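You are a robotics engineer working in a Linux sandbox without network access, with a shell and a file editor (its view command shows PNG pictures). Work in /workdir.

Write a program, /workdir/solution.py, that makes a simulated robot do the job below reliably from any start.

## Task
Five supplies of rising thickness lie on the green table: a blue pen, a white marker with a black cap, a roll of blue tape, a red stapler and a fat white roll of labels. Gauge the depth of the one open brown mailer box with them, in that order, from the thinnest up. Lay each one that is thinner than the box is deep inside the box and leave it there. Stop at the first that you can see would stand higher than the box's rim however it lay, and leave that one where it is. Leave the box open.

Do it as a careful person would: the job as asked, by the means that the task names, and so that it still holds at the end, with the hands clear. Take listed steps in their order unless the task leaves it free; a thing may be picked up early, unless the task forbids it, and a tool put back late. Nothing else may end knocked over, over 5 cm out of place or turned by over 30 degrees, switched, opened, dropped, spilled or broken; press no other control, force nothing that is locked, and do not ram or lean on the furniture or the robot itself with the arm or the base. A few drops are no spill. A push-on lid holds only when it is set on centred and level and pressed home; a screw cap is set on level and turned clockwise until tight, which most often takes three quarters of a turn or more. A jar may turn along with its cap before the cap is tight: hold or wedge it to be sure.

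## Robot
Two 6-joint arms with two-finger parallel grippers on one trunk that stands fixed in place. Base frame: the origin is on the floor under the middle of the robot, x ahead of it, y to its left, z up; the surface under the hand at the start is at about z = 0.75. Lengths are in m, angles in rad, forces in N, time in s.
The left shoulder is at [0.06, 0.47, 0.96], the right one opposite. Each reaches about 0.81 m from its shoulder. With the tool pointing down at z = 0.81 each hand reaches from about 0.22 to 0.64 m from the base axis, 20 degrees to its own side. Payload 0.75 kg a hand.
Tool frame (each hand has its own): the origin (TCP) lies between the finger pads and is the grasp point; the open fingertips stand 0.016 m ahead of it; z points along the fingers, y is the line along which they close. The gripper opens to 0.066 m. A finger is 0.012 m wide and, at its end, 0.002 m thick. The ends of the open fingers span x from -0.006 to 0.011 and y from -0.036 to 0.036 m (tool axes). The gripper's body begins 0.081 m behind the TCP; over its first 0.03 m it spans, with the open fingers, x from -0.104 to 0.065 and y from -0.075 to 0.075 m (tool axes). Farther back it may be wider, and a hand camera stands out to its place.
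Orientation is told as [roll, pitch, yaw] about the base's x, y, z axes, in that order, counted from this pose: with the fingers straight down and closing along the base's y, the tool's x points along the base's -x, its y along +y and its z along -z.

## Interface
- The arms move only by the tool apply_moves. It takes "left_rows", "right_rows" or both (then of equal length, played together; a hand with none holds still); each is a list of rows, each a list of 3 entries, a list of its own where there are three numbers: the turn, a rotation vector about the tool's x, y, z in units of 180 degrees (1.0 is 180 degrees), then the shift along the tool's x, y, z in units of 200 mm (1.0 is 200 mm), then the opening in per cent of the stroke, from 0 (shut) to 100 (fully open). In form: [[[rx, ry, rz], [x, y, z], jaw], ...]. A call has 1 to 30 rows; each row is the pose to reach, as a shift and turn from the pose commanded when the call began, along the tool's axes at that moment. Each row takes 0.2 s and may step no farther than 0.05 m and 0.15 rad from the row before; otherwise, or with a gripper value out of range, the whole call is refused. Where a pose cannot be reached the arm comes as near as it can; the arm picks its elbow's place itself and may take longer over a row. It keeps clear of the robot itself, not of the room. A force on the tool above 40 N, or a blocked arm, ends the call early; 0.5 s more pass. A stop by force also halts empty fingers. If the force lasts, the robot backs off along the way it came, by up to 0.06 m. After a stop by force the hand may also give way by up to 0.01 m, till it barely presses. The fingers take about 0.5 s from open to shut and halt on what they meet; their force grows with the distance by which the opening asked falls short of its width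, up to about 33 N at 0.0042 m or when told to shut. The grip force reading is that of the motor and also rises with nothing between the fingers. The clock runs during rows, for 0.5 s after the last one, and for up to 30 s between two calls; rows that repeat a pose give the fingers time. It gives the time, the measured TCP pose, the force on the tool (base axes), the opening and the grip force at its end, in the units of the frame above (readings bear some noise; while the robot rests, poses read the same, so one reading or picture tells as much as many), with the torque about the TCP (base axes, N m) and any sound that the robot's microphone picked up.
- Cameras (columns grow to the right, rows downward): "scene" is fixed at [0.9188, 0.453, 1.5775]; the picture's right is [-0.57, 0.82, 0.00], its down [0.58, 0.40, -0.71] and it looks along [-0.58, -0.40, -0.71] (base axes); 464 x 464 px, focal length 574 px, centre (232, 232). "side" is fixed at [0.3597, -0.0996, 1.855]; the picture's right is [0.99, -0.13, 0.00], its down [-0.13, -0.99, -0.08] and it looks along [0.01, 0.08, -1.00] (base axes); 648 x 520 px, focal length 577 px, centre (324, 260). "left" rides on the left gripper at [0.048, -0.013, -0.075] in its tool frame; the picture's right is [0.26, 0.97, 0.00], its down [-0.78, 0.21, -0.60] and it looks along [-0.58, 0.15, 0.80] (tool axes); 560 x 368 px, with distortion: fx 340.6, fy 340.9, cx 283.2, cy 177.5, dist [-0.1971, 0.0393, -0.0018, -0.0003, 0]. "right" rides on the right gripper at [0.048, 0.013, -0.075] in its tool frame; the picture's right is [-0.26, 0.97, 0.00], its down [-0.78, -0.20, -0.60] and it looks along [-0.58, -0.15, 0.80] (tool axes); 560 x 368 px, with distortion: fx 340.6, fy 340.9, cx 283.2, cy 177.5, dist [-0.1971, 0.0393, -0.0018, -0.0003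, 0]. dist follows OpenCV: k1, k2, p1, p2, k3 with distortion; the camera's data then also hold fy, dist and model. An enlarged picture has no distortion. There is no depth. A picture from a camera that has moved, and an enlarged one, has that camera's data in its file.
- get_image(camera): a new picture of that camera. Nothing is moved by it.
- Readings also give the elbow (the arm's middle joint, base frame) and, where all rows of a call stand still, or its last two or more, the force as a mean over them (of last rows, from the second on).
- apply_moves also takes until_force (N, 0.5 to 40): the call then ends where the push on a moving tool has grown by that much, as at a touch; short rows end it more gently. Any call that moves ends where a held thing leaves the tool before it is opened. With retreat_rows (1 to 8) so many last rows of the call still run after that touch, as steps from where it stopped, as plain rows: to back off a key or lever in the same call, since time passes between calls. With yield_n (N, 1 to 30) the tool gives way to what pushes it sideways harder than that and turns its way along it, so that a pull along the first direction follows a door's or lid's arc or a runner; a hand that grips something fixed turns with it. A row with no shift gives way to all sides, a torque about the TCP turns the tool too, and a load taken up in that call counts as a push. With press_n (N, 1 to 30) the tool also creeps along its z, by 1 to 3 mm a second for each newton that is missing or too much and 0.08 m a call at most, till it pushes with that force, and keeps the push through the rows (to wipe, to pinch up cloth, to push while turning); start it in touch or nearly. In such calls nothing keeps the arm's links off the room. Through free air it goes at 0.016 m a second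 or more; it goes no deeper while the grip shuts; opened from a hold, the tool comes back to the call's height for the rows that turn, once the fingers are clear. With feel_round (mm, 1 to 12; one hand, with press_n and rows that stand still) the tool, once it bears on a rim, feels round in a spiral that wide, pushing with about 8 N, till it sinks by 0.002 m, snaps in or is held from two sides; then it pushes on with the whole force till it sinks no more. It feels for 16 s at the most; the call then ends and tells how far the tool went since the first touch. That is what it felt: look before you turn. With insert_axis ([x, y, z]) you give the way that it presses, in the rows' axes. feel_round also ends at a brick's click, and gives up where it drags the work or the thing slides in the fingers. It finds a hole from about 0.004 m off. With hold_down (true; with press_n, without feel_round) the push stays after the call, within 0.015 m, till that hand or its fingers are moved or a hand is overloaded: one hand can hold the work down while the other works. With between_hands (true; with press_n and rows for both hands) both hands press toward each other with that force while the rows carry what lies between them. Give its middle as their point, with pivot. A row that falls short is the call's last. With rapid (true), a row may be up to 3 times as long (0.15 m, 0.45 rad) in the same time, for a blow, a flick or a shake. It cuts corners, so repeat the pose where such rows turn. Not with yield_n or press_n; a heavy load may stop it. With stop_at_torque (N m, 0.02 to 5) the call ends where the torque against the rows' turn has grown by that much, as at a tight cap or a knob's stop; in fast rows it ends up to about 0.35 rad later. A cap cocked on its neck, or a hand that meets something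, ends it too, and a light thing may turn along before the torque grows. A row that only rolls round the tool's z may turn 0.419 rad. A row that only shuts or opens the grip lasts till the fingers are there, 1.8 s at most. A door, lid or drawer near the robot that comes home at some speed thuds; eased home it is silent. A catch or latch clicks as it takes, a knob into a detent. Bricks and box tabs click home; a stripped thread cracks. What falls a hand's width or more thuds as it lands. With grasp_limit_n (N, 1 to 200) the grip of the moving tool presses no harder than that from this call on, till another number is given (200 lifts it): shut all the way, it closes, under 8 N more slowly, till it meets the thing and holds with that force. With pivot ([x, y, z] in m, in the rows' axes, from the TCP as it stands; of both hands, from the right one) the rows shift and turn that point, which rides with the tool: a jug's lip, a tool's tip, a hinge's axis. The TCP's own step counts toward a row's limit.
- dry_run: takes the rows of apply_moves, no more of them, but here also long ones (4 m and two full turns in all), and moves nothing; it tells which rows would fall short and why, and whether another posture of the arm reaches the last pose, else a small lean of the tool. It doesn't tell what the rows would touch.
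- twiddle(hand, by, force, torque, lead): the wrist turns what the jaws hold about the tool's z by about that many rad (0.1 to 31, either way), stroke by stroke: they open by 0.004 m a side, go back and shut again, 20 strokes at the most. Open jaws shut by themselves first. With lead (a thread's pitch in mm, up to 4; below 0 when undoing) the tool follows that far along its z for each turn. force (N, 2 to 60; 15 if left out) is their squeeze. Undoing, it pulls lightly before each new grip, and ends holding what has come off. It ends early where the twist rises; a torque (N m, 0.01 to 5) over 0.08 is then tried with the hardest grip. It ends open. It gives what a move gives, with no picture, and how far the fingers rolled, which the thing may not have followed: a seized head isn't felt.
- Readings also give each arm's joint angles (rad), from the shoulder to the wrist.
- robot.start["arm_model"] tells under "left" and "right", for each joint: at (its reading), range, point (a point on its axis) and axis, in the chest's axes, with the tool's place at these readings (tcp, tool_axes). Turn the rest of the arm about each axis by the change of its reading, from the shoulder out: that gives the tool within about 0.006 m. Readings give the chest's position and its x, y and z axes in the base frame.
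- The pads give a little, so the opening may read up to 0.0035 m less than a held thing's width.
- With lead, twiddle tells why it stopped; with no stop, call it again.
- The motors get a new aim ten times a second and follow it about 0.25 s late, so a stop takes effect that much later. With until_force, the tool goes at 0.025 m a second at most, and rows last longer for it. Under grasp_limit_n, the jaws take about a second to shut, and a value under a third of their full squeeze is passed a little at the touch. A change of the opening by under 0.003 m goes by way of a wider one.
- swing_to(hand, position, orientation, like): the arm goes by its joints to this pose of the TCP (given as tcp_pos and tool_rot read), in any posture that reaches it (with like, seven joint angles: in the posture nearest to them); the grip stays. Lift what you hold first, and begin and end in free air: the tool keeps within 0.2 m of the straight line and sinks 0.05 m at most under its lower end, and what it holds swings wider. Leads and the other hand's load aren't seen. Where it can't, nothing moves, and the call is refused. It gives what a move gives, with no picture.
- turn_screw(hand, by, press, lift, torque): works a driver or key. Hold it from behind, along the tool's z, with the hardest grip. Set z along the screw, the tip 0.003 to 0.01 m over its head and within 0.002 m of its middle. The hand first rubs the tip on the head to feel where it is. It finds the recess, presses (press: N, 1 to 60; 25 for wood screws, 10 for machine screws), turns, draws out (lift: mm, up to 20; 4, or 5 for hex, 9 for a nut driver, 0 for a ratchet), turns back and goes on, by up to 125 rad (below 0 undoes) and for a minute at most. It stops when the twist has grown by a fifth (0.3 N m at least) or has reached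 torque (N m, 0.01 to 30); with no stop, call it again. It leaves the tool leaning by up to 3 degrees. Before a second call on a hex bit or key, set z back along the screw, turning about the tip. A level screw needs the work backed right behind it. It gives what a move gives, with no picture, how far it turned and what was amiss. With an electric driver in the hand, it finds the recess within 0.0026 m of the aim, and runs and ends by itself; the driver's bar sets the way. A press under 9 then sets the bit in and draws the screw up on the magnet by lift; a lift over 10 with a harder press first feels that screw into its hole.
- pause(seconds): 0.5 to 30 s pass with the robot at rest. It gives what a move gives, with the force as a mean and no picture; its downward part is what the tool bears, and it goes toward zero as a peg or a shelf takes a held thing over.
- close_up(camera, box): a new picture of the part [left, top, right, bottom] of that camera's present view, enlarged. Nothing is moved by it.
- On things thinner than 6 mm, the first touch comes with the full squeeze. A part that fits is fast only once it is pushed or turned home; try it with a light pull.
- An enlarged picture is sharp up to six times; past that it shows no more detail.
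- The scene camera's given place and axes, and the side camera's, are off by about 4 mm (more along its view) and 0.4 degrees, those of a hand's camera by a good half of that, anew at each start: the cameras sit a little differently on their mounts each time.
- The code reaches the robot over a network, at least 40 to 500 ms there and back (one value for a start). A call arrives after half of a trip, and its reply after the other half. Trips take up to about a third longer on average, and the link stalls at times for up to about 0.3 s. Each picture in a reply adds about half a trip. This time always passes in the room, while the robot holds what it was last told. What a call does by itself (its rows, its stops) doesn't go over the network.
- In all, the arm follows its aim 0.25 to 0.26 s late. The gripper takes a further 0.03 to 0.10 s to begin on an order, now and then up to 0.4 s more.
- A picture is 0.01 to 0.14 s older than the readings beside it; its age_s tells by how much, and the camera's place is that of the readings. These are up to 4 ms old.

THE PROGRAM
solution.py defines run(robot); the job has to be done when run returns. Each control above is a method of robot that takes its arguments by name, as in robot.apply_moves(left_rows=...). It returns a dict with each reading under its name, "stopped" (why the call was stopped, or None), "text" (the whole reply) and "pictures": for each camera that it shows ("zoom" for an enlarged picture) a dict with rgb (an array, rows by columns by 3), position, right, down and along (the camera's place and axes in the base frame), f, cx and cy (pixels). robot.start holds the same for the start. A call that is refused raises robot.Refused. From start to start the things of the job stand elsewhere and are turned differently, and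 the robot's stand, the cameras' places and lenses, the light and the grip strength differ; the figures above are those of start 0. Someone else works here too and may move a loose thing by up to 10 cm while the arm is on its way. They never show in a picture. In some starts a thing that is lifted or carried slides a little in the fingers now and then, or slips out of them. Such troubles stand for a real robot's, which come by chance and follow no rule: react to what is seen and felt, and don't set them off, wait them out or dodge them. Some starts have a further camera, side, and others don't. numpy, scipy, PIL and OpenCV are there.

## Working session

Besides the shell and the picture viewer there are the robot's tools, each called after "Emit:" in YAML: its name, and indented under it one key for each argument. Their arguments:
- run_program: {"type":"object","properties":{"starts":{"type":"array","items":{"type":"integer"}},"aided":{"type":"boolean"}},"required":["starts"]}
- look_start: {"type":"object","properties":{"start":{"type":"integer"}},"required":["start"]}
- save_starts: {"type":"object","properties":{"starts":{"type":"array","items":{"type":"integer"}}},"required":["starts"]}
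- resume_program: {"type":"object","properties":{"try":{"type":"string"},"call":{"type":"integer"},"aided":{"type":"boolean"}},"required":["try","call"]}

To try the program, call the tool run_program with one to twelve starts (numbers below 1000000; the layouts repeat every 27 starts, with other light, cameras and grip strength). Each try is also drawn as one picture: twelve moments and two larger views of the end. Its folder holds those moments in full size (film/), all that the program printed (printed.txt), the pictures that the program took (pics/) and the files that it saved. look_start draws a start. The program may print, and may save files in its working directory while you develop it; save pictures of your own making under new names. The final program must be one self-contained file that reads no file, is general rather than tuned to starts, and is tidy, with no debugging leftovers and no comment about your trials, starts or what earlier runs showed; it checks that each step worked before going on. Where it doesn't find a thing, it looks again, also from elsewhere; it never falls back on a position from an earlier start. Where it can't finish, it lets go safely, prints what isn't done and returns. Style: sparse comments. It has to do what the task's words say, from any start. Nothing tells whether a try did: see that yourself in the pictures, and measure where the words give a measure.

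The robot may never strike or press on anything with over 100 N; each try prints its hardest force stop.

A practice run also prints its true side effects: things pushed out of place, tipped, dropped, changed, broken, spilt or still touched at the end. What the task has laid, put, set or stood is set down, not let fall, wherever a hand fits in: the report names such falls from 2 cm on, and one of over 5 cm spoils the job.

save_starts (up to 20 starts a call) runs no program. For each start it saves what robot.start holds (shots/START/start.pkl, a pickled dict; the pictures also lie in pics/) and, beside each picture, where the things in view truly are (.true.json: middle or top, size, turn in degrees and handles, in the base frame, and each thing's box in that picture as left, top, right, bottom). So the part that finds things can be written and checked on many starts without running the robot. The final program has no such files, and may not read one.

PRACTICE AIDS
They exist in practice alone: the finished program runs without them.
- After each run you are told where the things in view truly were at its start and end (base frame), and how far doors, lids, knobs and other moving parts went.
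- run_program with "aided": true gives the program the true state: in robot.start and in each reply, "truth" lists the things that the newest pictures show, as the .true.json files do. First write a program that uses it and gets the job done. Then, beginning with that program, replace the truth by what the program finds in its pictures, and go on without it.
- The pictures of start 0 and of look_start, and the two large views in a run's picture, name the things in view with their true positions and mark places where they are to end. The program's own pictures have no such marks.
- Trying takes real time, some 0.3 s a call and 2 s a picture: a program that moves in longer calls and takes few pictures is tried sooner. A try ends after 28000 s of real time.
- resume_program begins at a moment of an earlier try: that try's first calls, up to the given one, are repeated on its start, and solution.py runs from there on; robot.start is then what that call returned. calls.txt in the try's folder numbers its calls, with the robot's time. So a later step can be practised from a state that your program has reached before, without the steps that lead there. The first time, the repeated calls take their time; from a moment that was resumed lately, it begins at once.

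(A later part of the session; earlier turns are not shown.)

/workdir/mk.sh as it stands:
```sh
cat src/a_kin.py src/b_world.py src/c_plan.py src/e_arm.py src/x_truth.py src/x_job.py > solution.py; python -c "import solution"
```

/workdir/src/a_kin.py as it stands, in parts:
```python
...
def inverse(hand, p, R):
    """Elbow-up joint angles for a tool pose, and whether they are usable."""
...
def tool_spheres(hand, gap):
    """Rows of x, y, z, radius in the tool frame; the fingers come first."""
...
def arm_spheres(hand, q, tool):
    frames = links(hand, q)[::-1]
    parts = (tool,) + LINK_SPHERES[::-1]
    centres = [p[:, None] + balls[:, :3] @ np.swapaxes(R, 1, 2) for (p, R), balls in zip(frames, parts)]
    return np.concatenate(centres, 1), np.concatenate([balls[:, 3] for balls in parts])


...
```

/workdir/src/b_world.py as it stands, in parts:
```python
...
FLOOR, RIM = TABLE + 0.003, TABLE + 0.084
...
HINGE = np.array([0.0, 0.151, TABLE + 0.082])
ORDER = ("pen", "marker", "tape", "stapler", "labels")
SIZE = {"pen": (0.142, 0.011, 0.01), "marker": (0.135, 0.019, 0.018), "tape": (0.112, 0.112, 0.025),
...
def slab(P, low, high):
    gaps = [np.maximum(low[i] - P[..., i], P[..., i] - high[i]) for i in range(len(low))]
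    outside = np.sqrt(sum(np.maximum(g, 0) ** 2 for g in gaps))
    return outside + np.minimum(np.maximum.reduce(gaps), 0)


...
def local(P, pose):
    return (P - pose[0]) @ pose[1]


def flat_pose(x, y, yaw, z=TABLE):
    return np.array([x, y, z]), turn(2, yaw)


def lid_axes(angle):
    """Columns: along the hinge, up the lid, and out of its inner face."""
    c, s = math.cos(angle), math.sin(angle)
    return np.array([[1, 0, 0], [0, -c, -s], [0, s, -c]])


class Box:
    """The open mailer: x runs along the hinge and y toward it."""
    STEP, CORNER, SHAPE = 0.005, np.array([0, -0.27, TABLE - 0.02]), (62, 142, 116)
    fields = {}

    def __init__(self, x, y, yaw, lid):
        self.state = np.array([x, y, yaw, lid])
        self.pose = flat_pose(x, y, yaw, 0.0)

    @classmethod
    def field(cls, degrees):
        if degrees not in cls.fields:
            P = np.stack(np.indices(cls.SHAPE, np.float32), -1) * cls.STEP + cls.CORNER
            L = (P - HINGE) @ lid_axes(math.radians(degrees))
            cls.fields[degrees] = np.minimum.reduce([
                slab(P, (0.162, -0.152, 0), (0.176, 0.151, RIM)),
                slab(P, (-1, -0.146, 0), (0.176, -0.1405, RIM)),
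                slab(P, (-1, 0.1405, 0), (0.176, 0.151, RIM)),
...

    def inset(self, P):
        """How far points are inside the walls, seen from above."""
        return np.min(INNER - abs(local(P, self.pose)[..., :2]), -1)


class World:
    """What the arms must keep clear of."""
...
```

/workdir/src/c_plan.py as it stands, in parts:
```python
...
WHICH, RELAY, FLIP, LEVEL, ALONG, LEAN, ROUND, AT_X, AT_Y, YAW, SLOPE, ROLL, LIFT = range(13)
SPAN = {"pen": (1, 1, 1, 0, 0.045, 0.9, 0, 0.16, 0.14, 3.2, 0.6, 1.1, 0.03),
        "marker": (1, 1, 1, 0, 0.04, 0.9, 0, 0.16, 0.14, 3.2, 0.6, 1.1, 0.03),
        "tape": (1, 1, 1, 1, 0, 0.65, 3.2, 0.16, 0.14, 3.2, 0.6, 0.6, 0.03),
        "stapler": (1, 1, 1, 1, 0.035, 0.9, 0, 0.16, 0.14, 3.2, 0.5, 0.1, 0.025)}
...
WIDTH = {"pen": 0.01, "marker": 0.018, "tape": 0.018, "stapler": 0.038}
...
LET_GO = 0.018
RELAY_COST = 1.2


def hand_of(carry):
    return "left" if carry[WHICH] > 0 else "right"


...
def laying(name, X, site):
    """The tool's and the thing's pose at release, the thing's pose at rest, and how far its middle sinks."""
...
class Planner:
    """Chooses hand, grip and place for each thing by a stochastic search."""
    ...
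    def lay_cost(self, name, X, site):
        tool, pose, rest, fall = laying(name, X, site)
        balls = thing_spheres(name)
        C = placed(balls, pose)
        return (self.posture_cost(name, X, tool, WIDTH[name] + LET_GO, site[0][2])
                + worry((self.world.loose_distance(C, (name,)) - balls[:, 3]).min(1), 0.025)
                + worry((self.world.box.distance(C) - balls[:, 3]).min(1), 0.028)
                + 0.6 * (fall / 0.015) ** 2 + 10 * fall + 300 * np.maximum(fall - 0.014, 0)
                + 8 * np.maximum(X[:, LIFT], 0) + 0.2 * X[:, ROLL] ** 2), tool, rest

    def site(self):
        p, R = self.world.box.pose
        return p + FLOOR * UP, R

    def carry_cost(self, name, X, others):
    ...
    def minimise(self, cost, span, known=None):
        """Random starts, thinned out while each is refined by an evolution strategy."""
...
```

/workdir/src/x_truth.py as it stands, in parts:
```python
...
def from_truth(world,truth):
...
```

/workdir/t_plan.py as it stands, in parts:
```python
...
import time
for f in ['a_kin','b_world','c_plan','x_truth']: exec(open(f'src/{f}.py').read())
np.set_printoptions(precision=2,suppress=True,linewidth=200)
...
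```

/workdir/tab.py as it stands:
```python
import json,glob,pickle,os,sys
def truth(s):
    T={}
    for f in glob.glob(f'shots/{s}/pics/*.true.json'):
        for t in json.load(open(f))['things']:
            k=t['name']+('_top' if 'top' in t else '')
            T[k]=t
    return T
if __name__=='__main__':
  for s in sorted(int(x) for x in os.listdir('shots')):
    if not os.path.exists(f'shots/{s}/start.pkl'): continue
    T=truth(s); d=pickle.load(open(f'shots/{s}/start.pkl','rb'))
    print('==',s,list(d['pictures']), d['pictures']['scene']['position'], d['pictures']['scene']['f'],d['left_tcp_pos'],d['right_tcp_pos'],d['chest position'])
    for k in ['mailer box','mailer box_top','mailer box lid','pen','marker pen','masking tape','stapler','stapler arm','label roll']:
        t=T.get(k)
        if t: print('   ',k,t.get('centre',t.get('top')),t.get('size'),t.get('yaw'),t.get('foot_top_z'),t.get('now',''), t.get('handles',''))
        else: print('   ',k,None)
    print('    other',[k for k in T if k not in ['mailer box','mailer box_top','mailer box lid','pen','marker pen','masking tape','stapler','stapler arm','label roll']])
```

View /workdir/runs/008_start3/film.png

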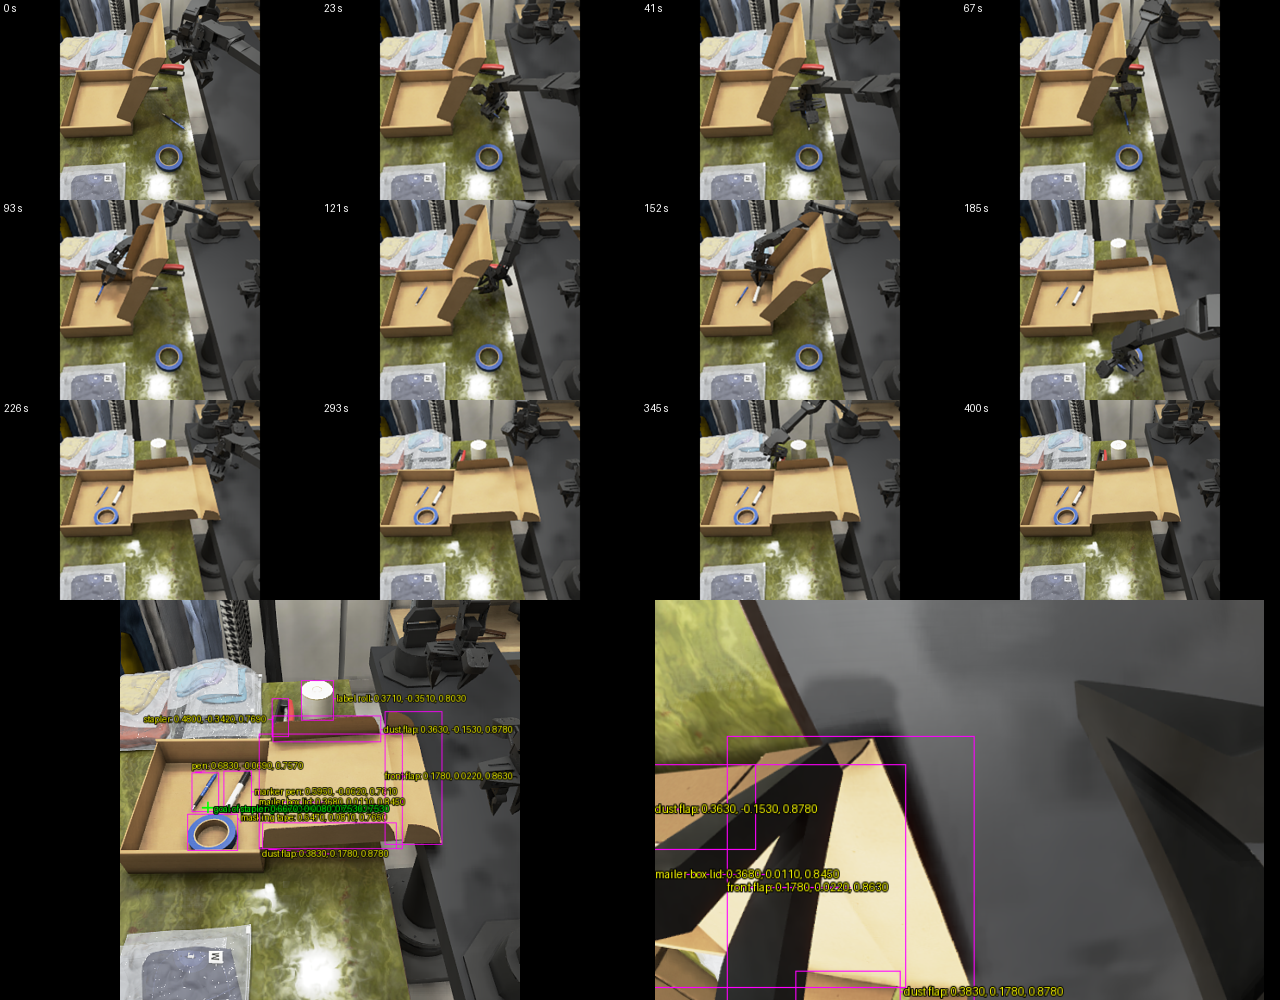

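```bash
cd /workdir && python - <<'E'
s=open('src/b_world.py').read()
a=s.index('    @classmethod'); b=s.index('    def inset')
s=s[:a]+'''    @staticmethod
    def body_distance(Q):
        return np.minimum.reduce([slab(Q, (0.162, -0.152, 0), (0.176, 0.151, RIM)),
                                  slab(Q, (-1, -0.146, 0), (0.176, -0.1405, RIM)),
                                  slab(Q, (-1, 0.1405, 0), (0.176, 0.151, RIM))])

    @staticmethod
    def lid_distance(Q, angle):
        L = (Q - HINGE) @ lid_axes(angle)
        return np.minimum.reduce([slab(L, (-1, 0, -0.003), (0.17, 0.302, 0.002)),
                                  slab(L, (-1, 0.302, -0.003), (0.18, 0.38, 0.002)),
                                  slab(L, (0.165, 0, 0), (0.17, 0.295, 0.068)),
                                  slab(L, (0.176, 0.302, 0), (0.18, 0.365, 0.07))])

    @classmethod
    def field(cls, degrees):
        """Distance to the box; the lid falls flat if it is nudged, so it counts as thicker than it is."""
        if degrees not in cls.fields:
            Q = np.stack(np.indices(cls.SHAPE, np.float32), -1) * cls.STEP + cls.CORNER
            lid = cls.lid_distance(Q, math.radians(degrees)) - LID_MARGIN
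            cls.fields[degrees] = np.minimum(cls.body_distance(Q), lid).astype(np.float32)
        return cls.fields[degrees]

    def distance(self, P):
        Q = local(P, self.pose)
        Q[..., 0] = abs(Q[..., 0])
        index = np.moveaxis((Q - self.CORNER) / self.STEP, -1, 0)
        return ndimage.map_coordinates(self.field(round(math.degrees(self.state[3]))), index,
                                       order=1, mode="nearest")

'''+s[b:]
s=s.replace('ORDER = (','LID_MARGIN = 0.014\nORDER = (')
open('src/b_world.py','w').write(s)
s=open('src/c_plan.py').read()
s=s.replace("np.maximum(fall - 0.014, 0)","np.maximum(fall - FALL, 0)").replace("0.6 * (fall / 0.015) ** 2 + 10 * fall","0.6 * (fall / FALL) ** 2 + 10 * fall").replace("RELAY_COST = 1.2","RELAY_COST = 1.2\nFALL = 0.014")
open('src/c_plan.py','w').write(s)
E
cat > t_hard.py <<'E'
from dev import *
import time
for f in ['a_kin','b_world','c_plan','x_truth']: exec(open(f'src/{f}.py').read())
np.set_printoptions(precision=2,suppress=True,linewidth=200)
rng=np.random.default_rng(0)
def rep(W,P,n,X):
    h=hand_of(X); tool,pose,rest,fall=laying(n,X,P.site()); q,ok=inverse(h,*tool)
    C,r=arm_spheres(h,q[None],tool_spheres(h,WIDTH[n]+LET_GO)); Q=local(C[0],W.box.pose); Q[:,0]=abs(Q[:,0])
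    a=Box.body_distance(Q)-r; b=Box.lid_distance(Q,W.box.state[3])-r
    return f'{n[:3]} {h[0]} wall {a.min()*1e3:3.0f}#{a.argmin():2d} lid {b.min()*1e3:3.0f}#{b.argmin():2d} fall {fall*1e3:2.0f} e {q[2]:.2f} |'
for s in [int(a) for a in sys.argv[1:]]:
    W=World(); from_truth(W,list(truth(s).values())); W.things={'pen':flat_pose(.3,0,0),'tape':flat_pose(.3,0,0),'stapler':flat_pose(.3,0,0)}
    st=W.box.state.copy(); P=Planner(W,rng); print('==',s,st)
    for tag,FALL,d in [('as is',.016,(0,0,0)),('fall30',.03,(0,0,0)),('fall42',.042,(0,0,0)),('L 2cm 12',.016,(-.02,.01,.21)),('L 3cm 22',.016,(-.028,.015,.38)),('R 3cm 22',.016,(-.028,-.015,-.38)),('L rot22',.016,(0,0,.38)),('L shift',.016,(-.025,.025,0))]:
        W.box=Box(*(st+np.r_[d,0])); out=f'{tag:9s}'
        for n in ('pen','tape','stapler'):
            span=np.array(SPAN[n],float); span[LIFT]=.045; span[ALONG]*=1.25 if n=='pen' else 1
            def cost(X): X[:,RELAY]=1; return P.carry_cost(n,X,{})
            X,v=min((P.minimise(cost,span) for _ in range(2)),key=lambda a:a[1]); out+=rep(W,P,n,X)
        print(out,flush=True)
E
export OMP_NUM_THREADS=1 OPENBLAS_NUM_THREADS=1; (python t_hard.py 3 9 17 26 > v/p1.txt 2>&1 &  python t_hard.py 20 25 22 1 > v/p2.txt 2>&1; wait); cat v/p1.txt v/p2.txt
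```

```text
== 3 [ 0.67 -0.01  1.55  1.96]
as is    pen r wall  -1#36 lid  14#31 fall 16 e 0.70 |tap r wall   5#24 lid  19#38 fall 16 e 0.70 |sta r wall   7#18 lid  21#22 fall 16 e 0.68 |
fall30   pen r wall  12# 9 lid  26#47 fall 34 e 0.66 |tap r wall  10#24 lid  24#46 fall 28 e 0.76 |sta r wall  11#32 lid  25#37 fall 30 e 0.69 |
fall42   pen r wall  14# 9 lid  28#47 fall 42 e 0.62 |tap r wall  14#24 lid  28#20 fall 42 e 0.74 |sta r wall  13#16 lid  27#37 fall 42 e 0.71 |
L 2cm 12 pen l wall  13#29 lid  27#50 fall 16 e 0.82 |tap l wall  15#32 lid  29#28 fall 16 e 0.78 |sta l wall  20# 8 lid  34#30 fall 14 e 0.71 |
L 3cm 22 pen l wall  22#38 lid  36#50 fall 14 e 0.86 |tap l wall  25#38 lid  40#50 fall 15 e 0.86 |sta l wall  27#24 lid  41#30 fall  7 e 0.71 |
R 3cm 22 pen r wall  25#36 lid  39#47 fall  7 e 0.86 |tap r wall  26#24 lid  40#20 fall 10 e 0.73 |sta r wall  28#26 lid  42#20 fall  3 e 0.72 |
L rot22  pen l wall  10#24 lid  25#38 fall 16 e 0.72 |tap l wall  17#32 lid  31#30 fall 15 e 0.75 |sta l wall  20# 6 lid  34#30 fall 15 e 0.70 |
L shift  pen r wall   4#32 lid  18#22 fall 16 e 0.68 |tap r wall   9#24 lid  23#38 fall 16 e 0.72 |sta l wall  10#24 lid  24#30 fall 16 e 0.79 |
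== 9 [ 0.69 -0.    1.66  2.  ]
as is    pen l wall  -1#36 lid  14#23 fall 16 e 0.64 |tap l wall   3#32 lid  17#38 fall 16 e 0.66 |sta l wall   4# 6 lid  18#38 fall 16 e 0.64 |
fall30   pen l wall   9#19 lid  23#50 fall 35 e 0.63 |tap l wall   8#32 lid  22#30 fall 30 e 0.69 |sta l wall   6# 8 lid  20#37 fall 30 e 0.70 |
fall42   pen l wall  12#19 lid  25#40 fall 38 e 0.70 |tap l wall  14#32 lid  28#45 fall 42 e 0.72 |sta l wall  11# 6 lid  24#30 fall 41 e 0.74 |
L 2cm 12 pen l wall  16#36 lid  30#41 fall 16 e 0.79 |tap l wall  17#32 lid  32#28 fall 16 e 0.76 |sta l wall  21#24 lid  35#30 fall 14 e 0.71 |
L 3cm 22 pen l wall  22#38 lid  37#50 fall 14 e 0.86 |tap l wall  25#38 lid  39#50 fall 14 e 0.85 |sta l wall  26#34 lid  40#30 fall  7 e 0.72 |
R 3cm 22 pen r wall  18#24 lid  33#22 fall 11 e 0.75 |tap r wall  21#24 lid  36#48 fall 14 e 0.76 |sta r wall  24#32 lid  38#22 fall  9 e 0.72 |
L rot22  pen l wall  11#24 lid  25#42 fall 15 e 0.66 |tap l wall  16#32 lid  30#30 fall 16 e 0.73 |sta l wall  17#24 lid  31#30 fall 15 e 0.70 |
L shift  pen l wall   5#37 lid  19#38 fall 16 e 0.76 |tap l wall  10#37 lid  25#50 fall 16 e 0.81 |sta l wall  13#24 lid  27#30 fall 15 e 0.76 |
== 17 [0.65 0.05 1.55 1.96]
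as is    pen l wall   4#29 lid  18#50 fall 16 e 0.83 |tap l wall   8#32 lid  22#50 fall 16 e 0.82 |sta l wall  11#24 lid  25#30 fall 16 e 0.76 |
fall30   pen l wall  12#29 lid  26#41 fall 30 e 0.84 |tap l wall  13#32 lid  27#50 fall 30 e 0.81 |sta l wall  18#24 lid  32#51 fall 30 e 0.77 |
fall42   pen l wall  16#24 lid  30#30 fall 39 e 0.77 |tap l wall  16#32 lid  30#51 fall 42 e 0.78 |sta l wall  21#35 lid  35#30 fall 38 e 0.78 |
L 2cm 12 pen l wall  22#29 lid  36#51 fall 13 e 0.88 |tap l wall  25#38 lid  39#51 fall 15 e 0.90 |sta l wall  26#24 lid  40#28 fall  6 e 0.74 |
L 3cm 22 pen l wall  32#29 lid  47#51 fall  3 e 0.92 |tap l wall  32#36 lid  46#51 fall  5 e 0.91 |sta l wall  33#26 lid  47#51 fall  2 e 0.72 |
R 3cm 22 pen r wall  23#38 lid  37#46 fall 13 e 0.84 |tap r wall  24#24 lid  38#22 fall 13 e 0.73 |sta r wall  25#26 lid  39#22 fall  5 e 0.73 |
L rot22  pen l wall  24#38 lid  38#50 fall 10 e 0.87 |tap l wall  27#36 lid  41#50 fall 13 e 0.89 |sta l wall  28#24 lid  42#28 fall  4 e 0.74 |
L shift  pen l wall  12# 8 lid  25#28 fall 14 e 0.68 |tap l wall  14#30 lid  29#51 fall 16 e 0.78 |sta l wall  19#24 lid  33#28 fall 13 e 0.70 |
== 26 [0.55 0.11 1.52 1.96]
as is    pen l wall  18#38 lid  32#58 fall 11 e 0.95 |tap l wall  20#38 lid  34#58 fall 15 e 1.13 |sta l wall  22#32 lid  36#58 fall  8 e 0.93 |
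fall30   pen l wall  21#38 lid  35#58 fall 23 e 0.97 |tap l wall  25#38 lid  39#59 fall 24 e 1.05 |sta l wall  25#32 lid  39#58 fall 17 e 0.95 |
fall42   pen l wall  27#24 lid  41#58 fall 38 e 0.94 |tap l wall  25#36 lid  39#59 fall 28 e 1.02 |sta l wall  27#32 lid  41#59 fall 24 e 0.87 |
L 2cm 12 pen l wall  34#36 lid  48#58 fall  2 e 1.27 |tap l wall  33#36 lid  47#58 fall  1 e 1.31 |sta l wall  30#36 lid  44#57 fall  2 e 1.29 |
L 3cm 22 pen l wall  38#29 lid  53#58 fall  0 e 1.15 |tap l wall  38#36 lid  52#57 fall  0 e 1.18 |sta l wall  38#28 lid  53#57 fall  0 e 1.19 |
R 3cm 22 pen r wall  32#38 lid  47#44 fall  1 e 0.91 |tap r wall  33#36 lid  47#44 fall  5 e 0.87 |sta r wall  35#36 lid  50#47 fall  1 e 0.80 |
L rot22  pen l wall  38#36 lid  53#57 fall  0 e 0.92 |tap l wall  38#29 lid  52#57 fall  0 e 0.96 |sta l wall  38#29 lid  52#57 fall  0 e 0.97 |
L shift  pen r wall  15#32 lid  29#22 fall 15 e 0.73 |tap r wall  18#24 lid  33#22 fall 15 e 0.75 |sta r wall  23#32 lid  37#22 fall 13 e 0.70 |
== 20 [0.65 0.02 1.75 1.96]
as is    pen l wall  14#38 lid  28#50 fall 16 e 0.85 |tap l wall  16#32 lid  30#28 fall 16 e 0.78 |sta l wall  21#24 lid  36#30 fall 13 e 0.71 |
fall30   pen l wall  21#36 lid  36#41 fall 30 e 0.86 |tap l wall  20#30 lid  35#50 fall 30 e 0.78 |sta l wall  25#24 lid  39#28 fall 25 e 0.74 |
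fall42   pen l wall  24#34 lid  38#50 fall 39 e 0.73 |tap l wall  25#30 lid  39#28 fall 40 e 0.76 |sta l wall  25#24 lid  39#28 fall 27 e 0.73 |
L 2cm 12 pen l wall  27#29 lid  42#50 fall  7 e 0.89 |tap l wall  29#36 lid  43#50 fall  9 e 0.89 |sta l wall  31#34 lid  45#28 fall  2 e 0.73 |
L 3cm 22 pen l wall  35#36 lid  50#50 fall  2 e 0.89 |tap l wall  33#36 lid  48#50 fall  3 e 0.90 |sta l wall  30#36 lid  45#50 fall  4 e 0.81 |
R 3cm 22 pen r wall  20#32 lid  35#22 fall 12 e 0.73 |tap r wall  21#24 lid  36#20 fall 13 e 0.75 |sta r wall  24#32 lid  38#22 fall  6 e 0.73 |
L rot22  pen l wall  26#38 lid  40#50 fall  9 e 0.87 |tap l wall  29#36 lid  43#50 fall 11 e 0.88 |sta l wall  28#34 lid  42#28 fall  3 e 0.71 |
L shift  pen l wall  22#38 lid  36#51 fall 15 e 0.89 |tap l wall  24#38 lid  38#51 fall 15 e 0.89 |sta l wall  25#24 lid  39#28 fall  6 e 0.73 |
== 25 [ 0.63 -0.03  1.76  1.96]
as is    pen l wall  13#29 lid  27#41 fall 16 e 0.79 |tap l wall  15#32 lid  29#50 fall 16 e 0.79 |sta l wall  18#24 lid  32#30 fall 15 e 0.75 |
fall30   pen l wall  17#37 lid  31#30 fall 30 e 0.76 |tap l wall  19#35 lid  33#50 fall 30 e 0.79 |sta l wall  24# 6 lid  38#30 fall 28 e 0.73 |
fall42   pen l wall  22#24 lid  36#30 fall 42 e 0.73 |tap l wall  24#32 lid  38#28 fall 42 e 0.78 |sta l wall  24# 6 lid  38#28 fall 31 e 0.73 |
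L 2cm 12 pen l wall  24#38 lid  38#50 fall 10 e 0.86 |tap l wall  27#36 lid  41#50 fall 13 e 0.88 |sta l wall  28#34 lid  42#28 fall  3 e 0.73 |
L 3cm 22 pen l wall  30#38 lid  44#50 fall  4 e 0.89 |tap l wall  31#36 lid  45#50 fall  7 e 0.88 |sta l wall  34#36 lid  48#50 fall  2 e 0.85 |
R 3cm 22 pen r wall  27#36 lid  41#49 fall  4 e 0.90 |tap r wall  27#24 lid  41#52 fall  7 e 0.76 |sta r wall  31#26 lid  46#52 fall  2 e 0.74 |
L rot22  pen l wall  23#38 lid  37#40 fall 16 e 0.81 |tap l wall  24#36 lid  41#40 fall 15 e 0.81 |sta l wall  24#32 lid  38#28 fall 11 e 0.72 |
L shift  pen l wall  21#38 lid  35#50 fall 15 e 0.87 |tap l wall  24#29 lid  38#50 fall 16 e 0.89 |sta l wall  24#34 lid  38#30 fall  7 e 0.74 |
== 22 [ 0.64 -0.01 -3.    1.96]
as is    pen l wall  22#30 lid 132#36 fall 10 e 0.82 |tap l wall  28#24 lid 145#29 fall 16 e 0.73 |sta l wall  29# 8 lid 128#17 fall  6 e 0.72 |
fall30   pen l wall  28#28 lid 134#29 fall 20 e 0.71 |tap l wall  29#31 lid 111#20 fall 19 e 0.84 |sta l wall  30#22 lid 129#17 fall 11 e 0.73 |
fall42   pen l wall  32#29 lid 106#20 fall 30 e 0.76 |tap l wall  32#24 lid  74#16 fall 24 e 0.73 |sta l wall  31#24 lid 129#17 fall 14 e 0.74 |
L 2cm 12 pen l wall  29#21 lid  89#34 fall  6 e 0.89 |tap l wall  30#24 lid 148#29 fall 11 e 0.74 |sta l wall  33#28 lid 138#17 fall  2 e 0.75 |
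L 3cm 22 pen r wall  33#38 lid  47#50 fall  4 e 0.90 |tap l wall  32#21 lid 120#20 fall  5 e 0.88 |sta l wall  34#28 lid 137#17 fall  0 e 0.75 |
R 3cm 22 pen l wall  30#29 lid  89#36 fall  6 e 0.89 |tap l wall  29#29 lid  76#20 fall 10 e 0.84 |sta l wall  31#26 lid  69#28 fall  1 e 0.74 |
L rot22  pen r wall  27#38 lid  43#45 fall  7 e 0.86 |tap r wall  30#36 lid  48#21 fall 12 e 0.85 |sta r wall  29#32 lid  44#28 fall  4 e 0.72 |
L shift  pen l wall  33#29 lid 112#20 fall  2 e 0.90 |tap l wall  32#21 lid 114#20 fall  4 e 0.87 |sta l wall  34#17 lid 104#20 fall  1 e 0.73 |
== 1 [ 0.63 -0.06 -3.11  1.96]
as is    pen r wall  27#36 lid  42#51 fall  6 e 0.89 |tap r wall  26#24 lid  40#30 fall  8 e 0.73 |sta r wall  31#34 lid  45#28 fall  1 e 0.73 |
fall30   pen r wall  29#38 lid  43#51 fall 11 e 0.90 |tap r wall  32#36 lid  46#51 fall 13 e 0.92 |sta r wall  32#34 lid  46#28 fall  3 e 0.74 |
fall42   pen r wall  31#36 lid  45#51 fall 15 e 0.89 |tap r wall  30#30 lid  45#51 fall 17 e 0.74 |sta r wall  32#36 lid  46#51 fall 23 e 0.89 |
L 2cm 12 pen r wall  35#21 lid  49#51 fall  2 e 0.86 |tap r wall  35#36 lid  49#20 fall  0 e 0.89 |sta r wall  32#36 lid  47#51 fall  2 e 0.83 |
L 3cm 22 pen r wall  37#36 lid  51#51 fall  1 e 0.83 |tap r wall  36#36 lid  50#20 fall  0 e 0.86 |sta r wall  36#36 lid  50#20 fall  0 e 0.85 |
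R 3cm 22 pen l wall  25#32 lid  86#28 fall 16 e 0.70 |tap l wall  25#24 lid  69#28 fall 16 e 0.73 |sta l wall  28#32 lid  74#28 fall  7 e 0.72 |
L rot22  pen r wall  36#36 lid  50#50 fall  1 e 0.87 |tap r wall  35#36 lid  49#21 fall  1 e 0.90 |sta r wall  33#36 lid  47#20 fall  2 e 0.82 |
L shift  pen r wall  26#38 lid  40#51 fall  7 e 0.90 |tap r wall  26#24 lid  40#30 fall  9 e 0.74 |sta r wall  31#34 lid  45#28 fall  2 e 0.74 |
```

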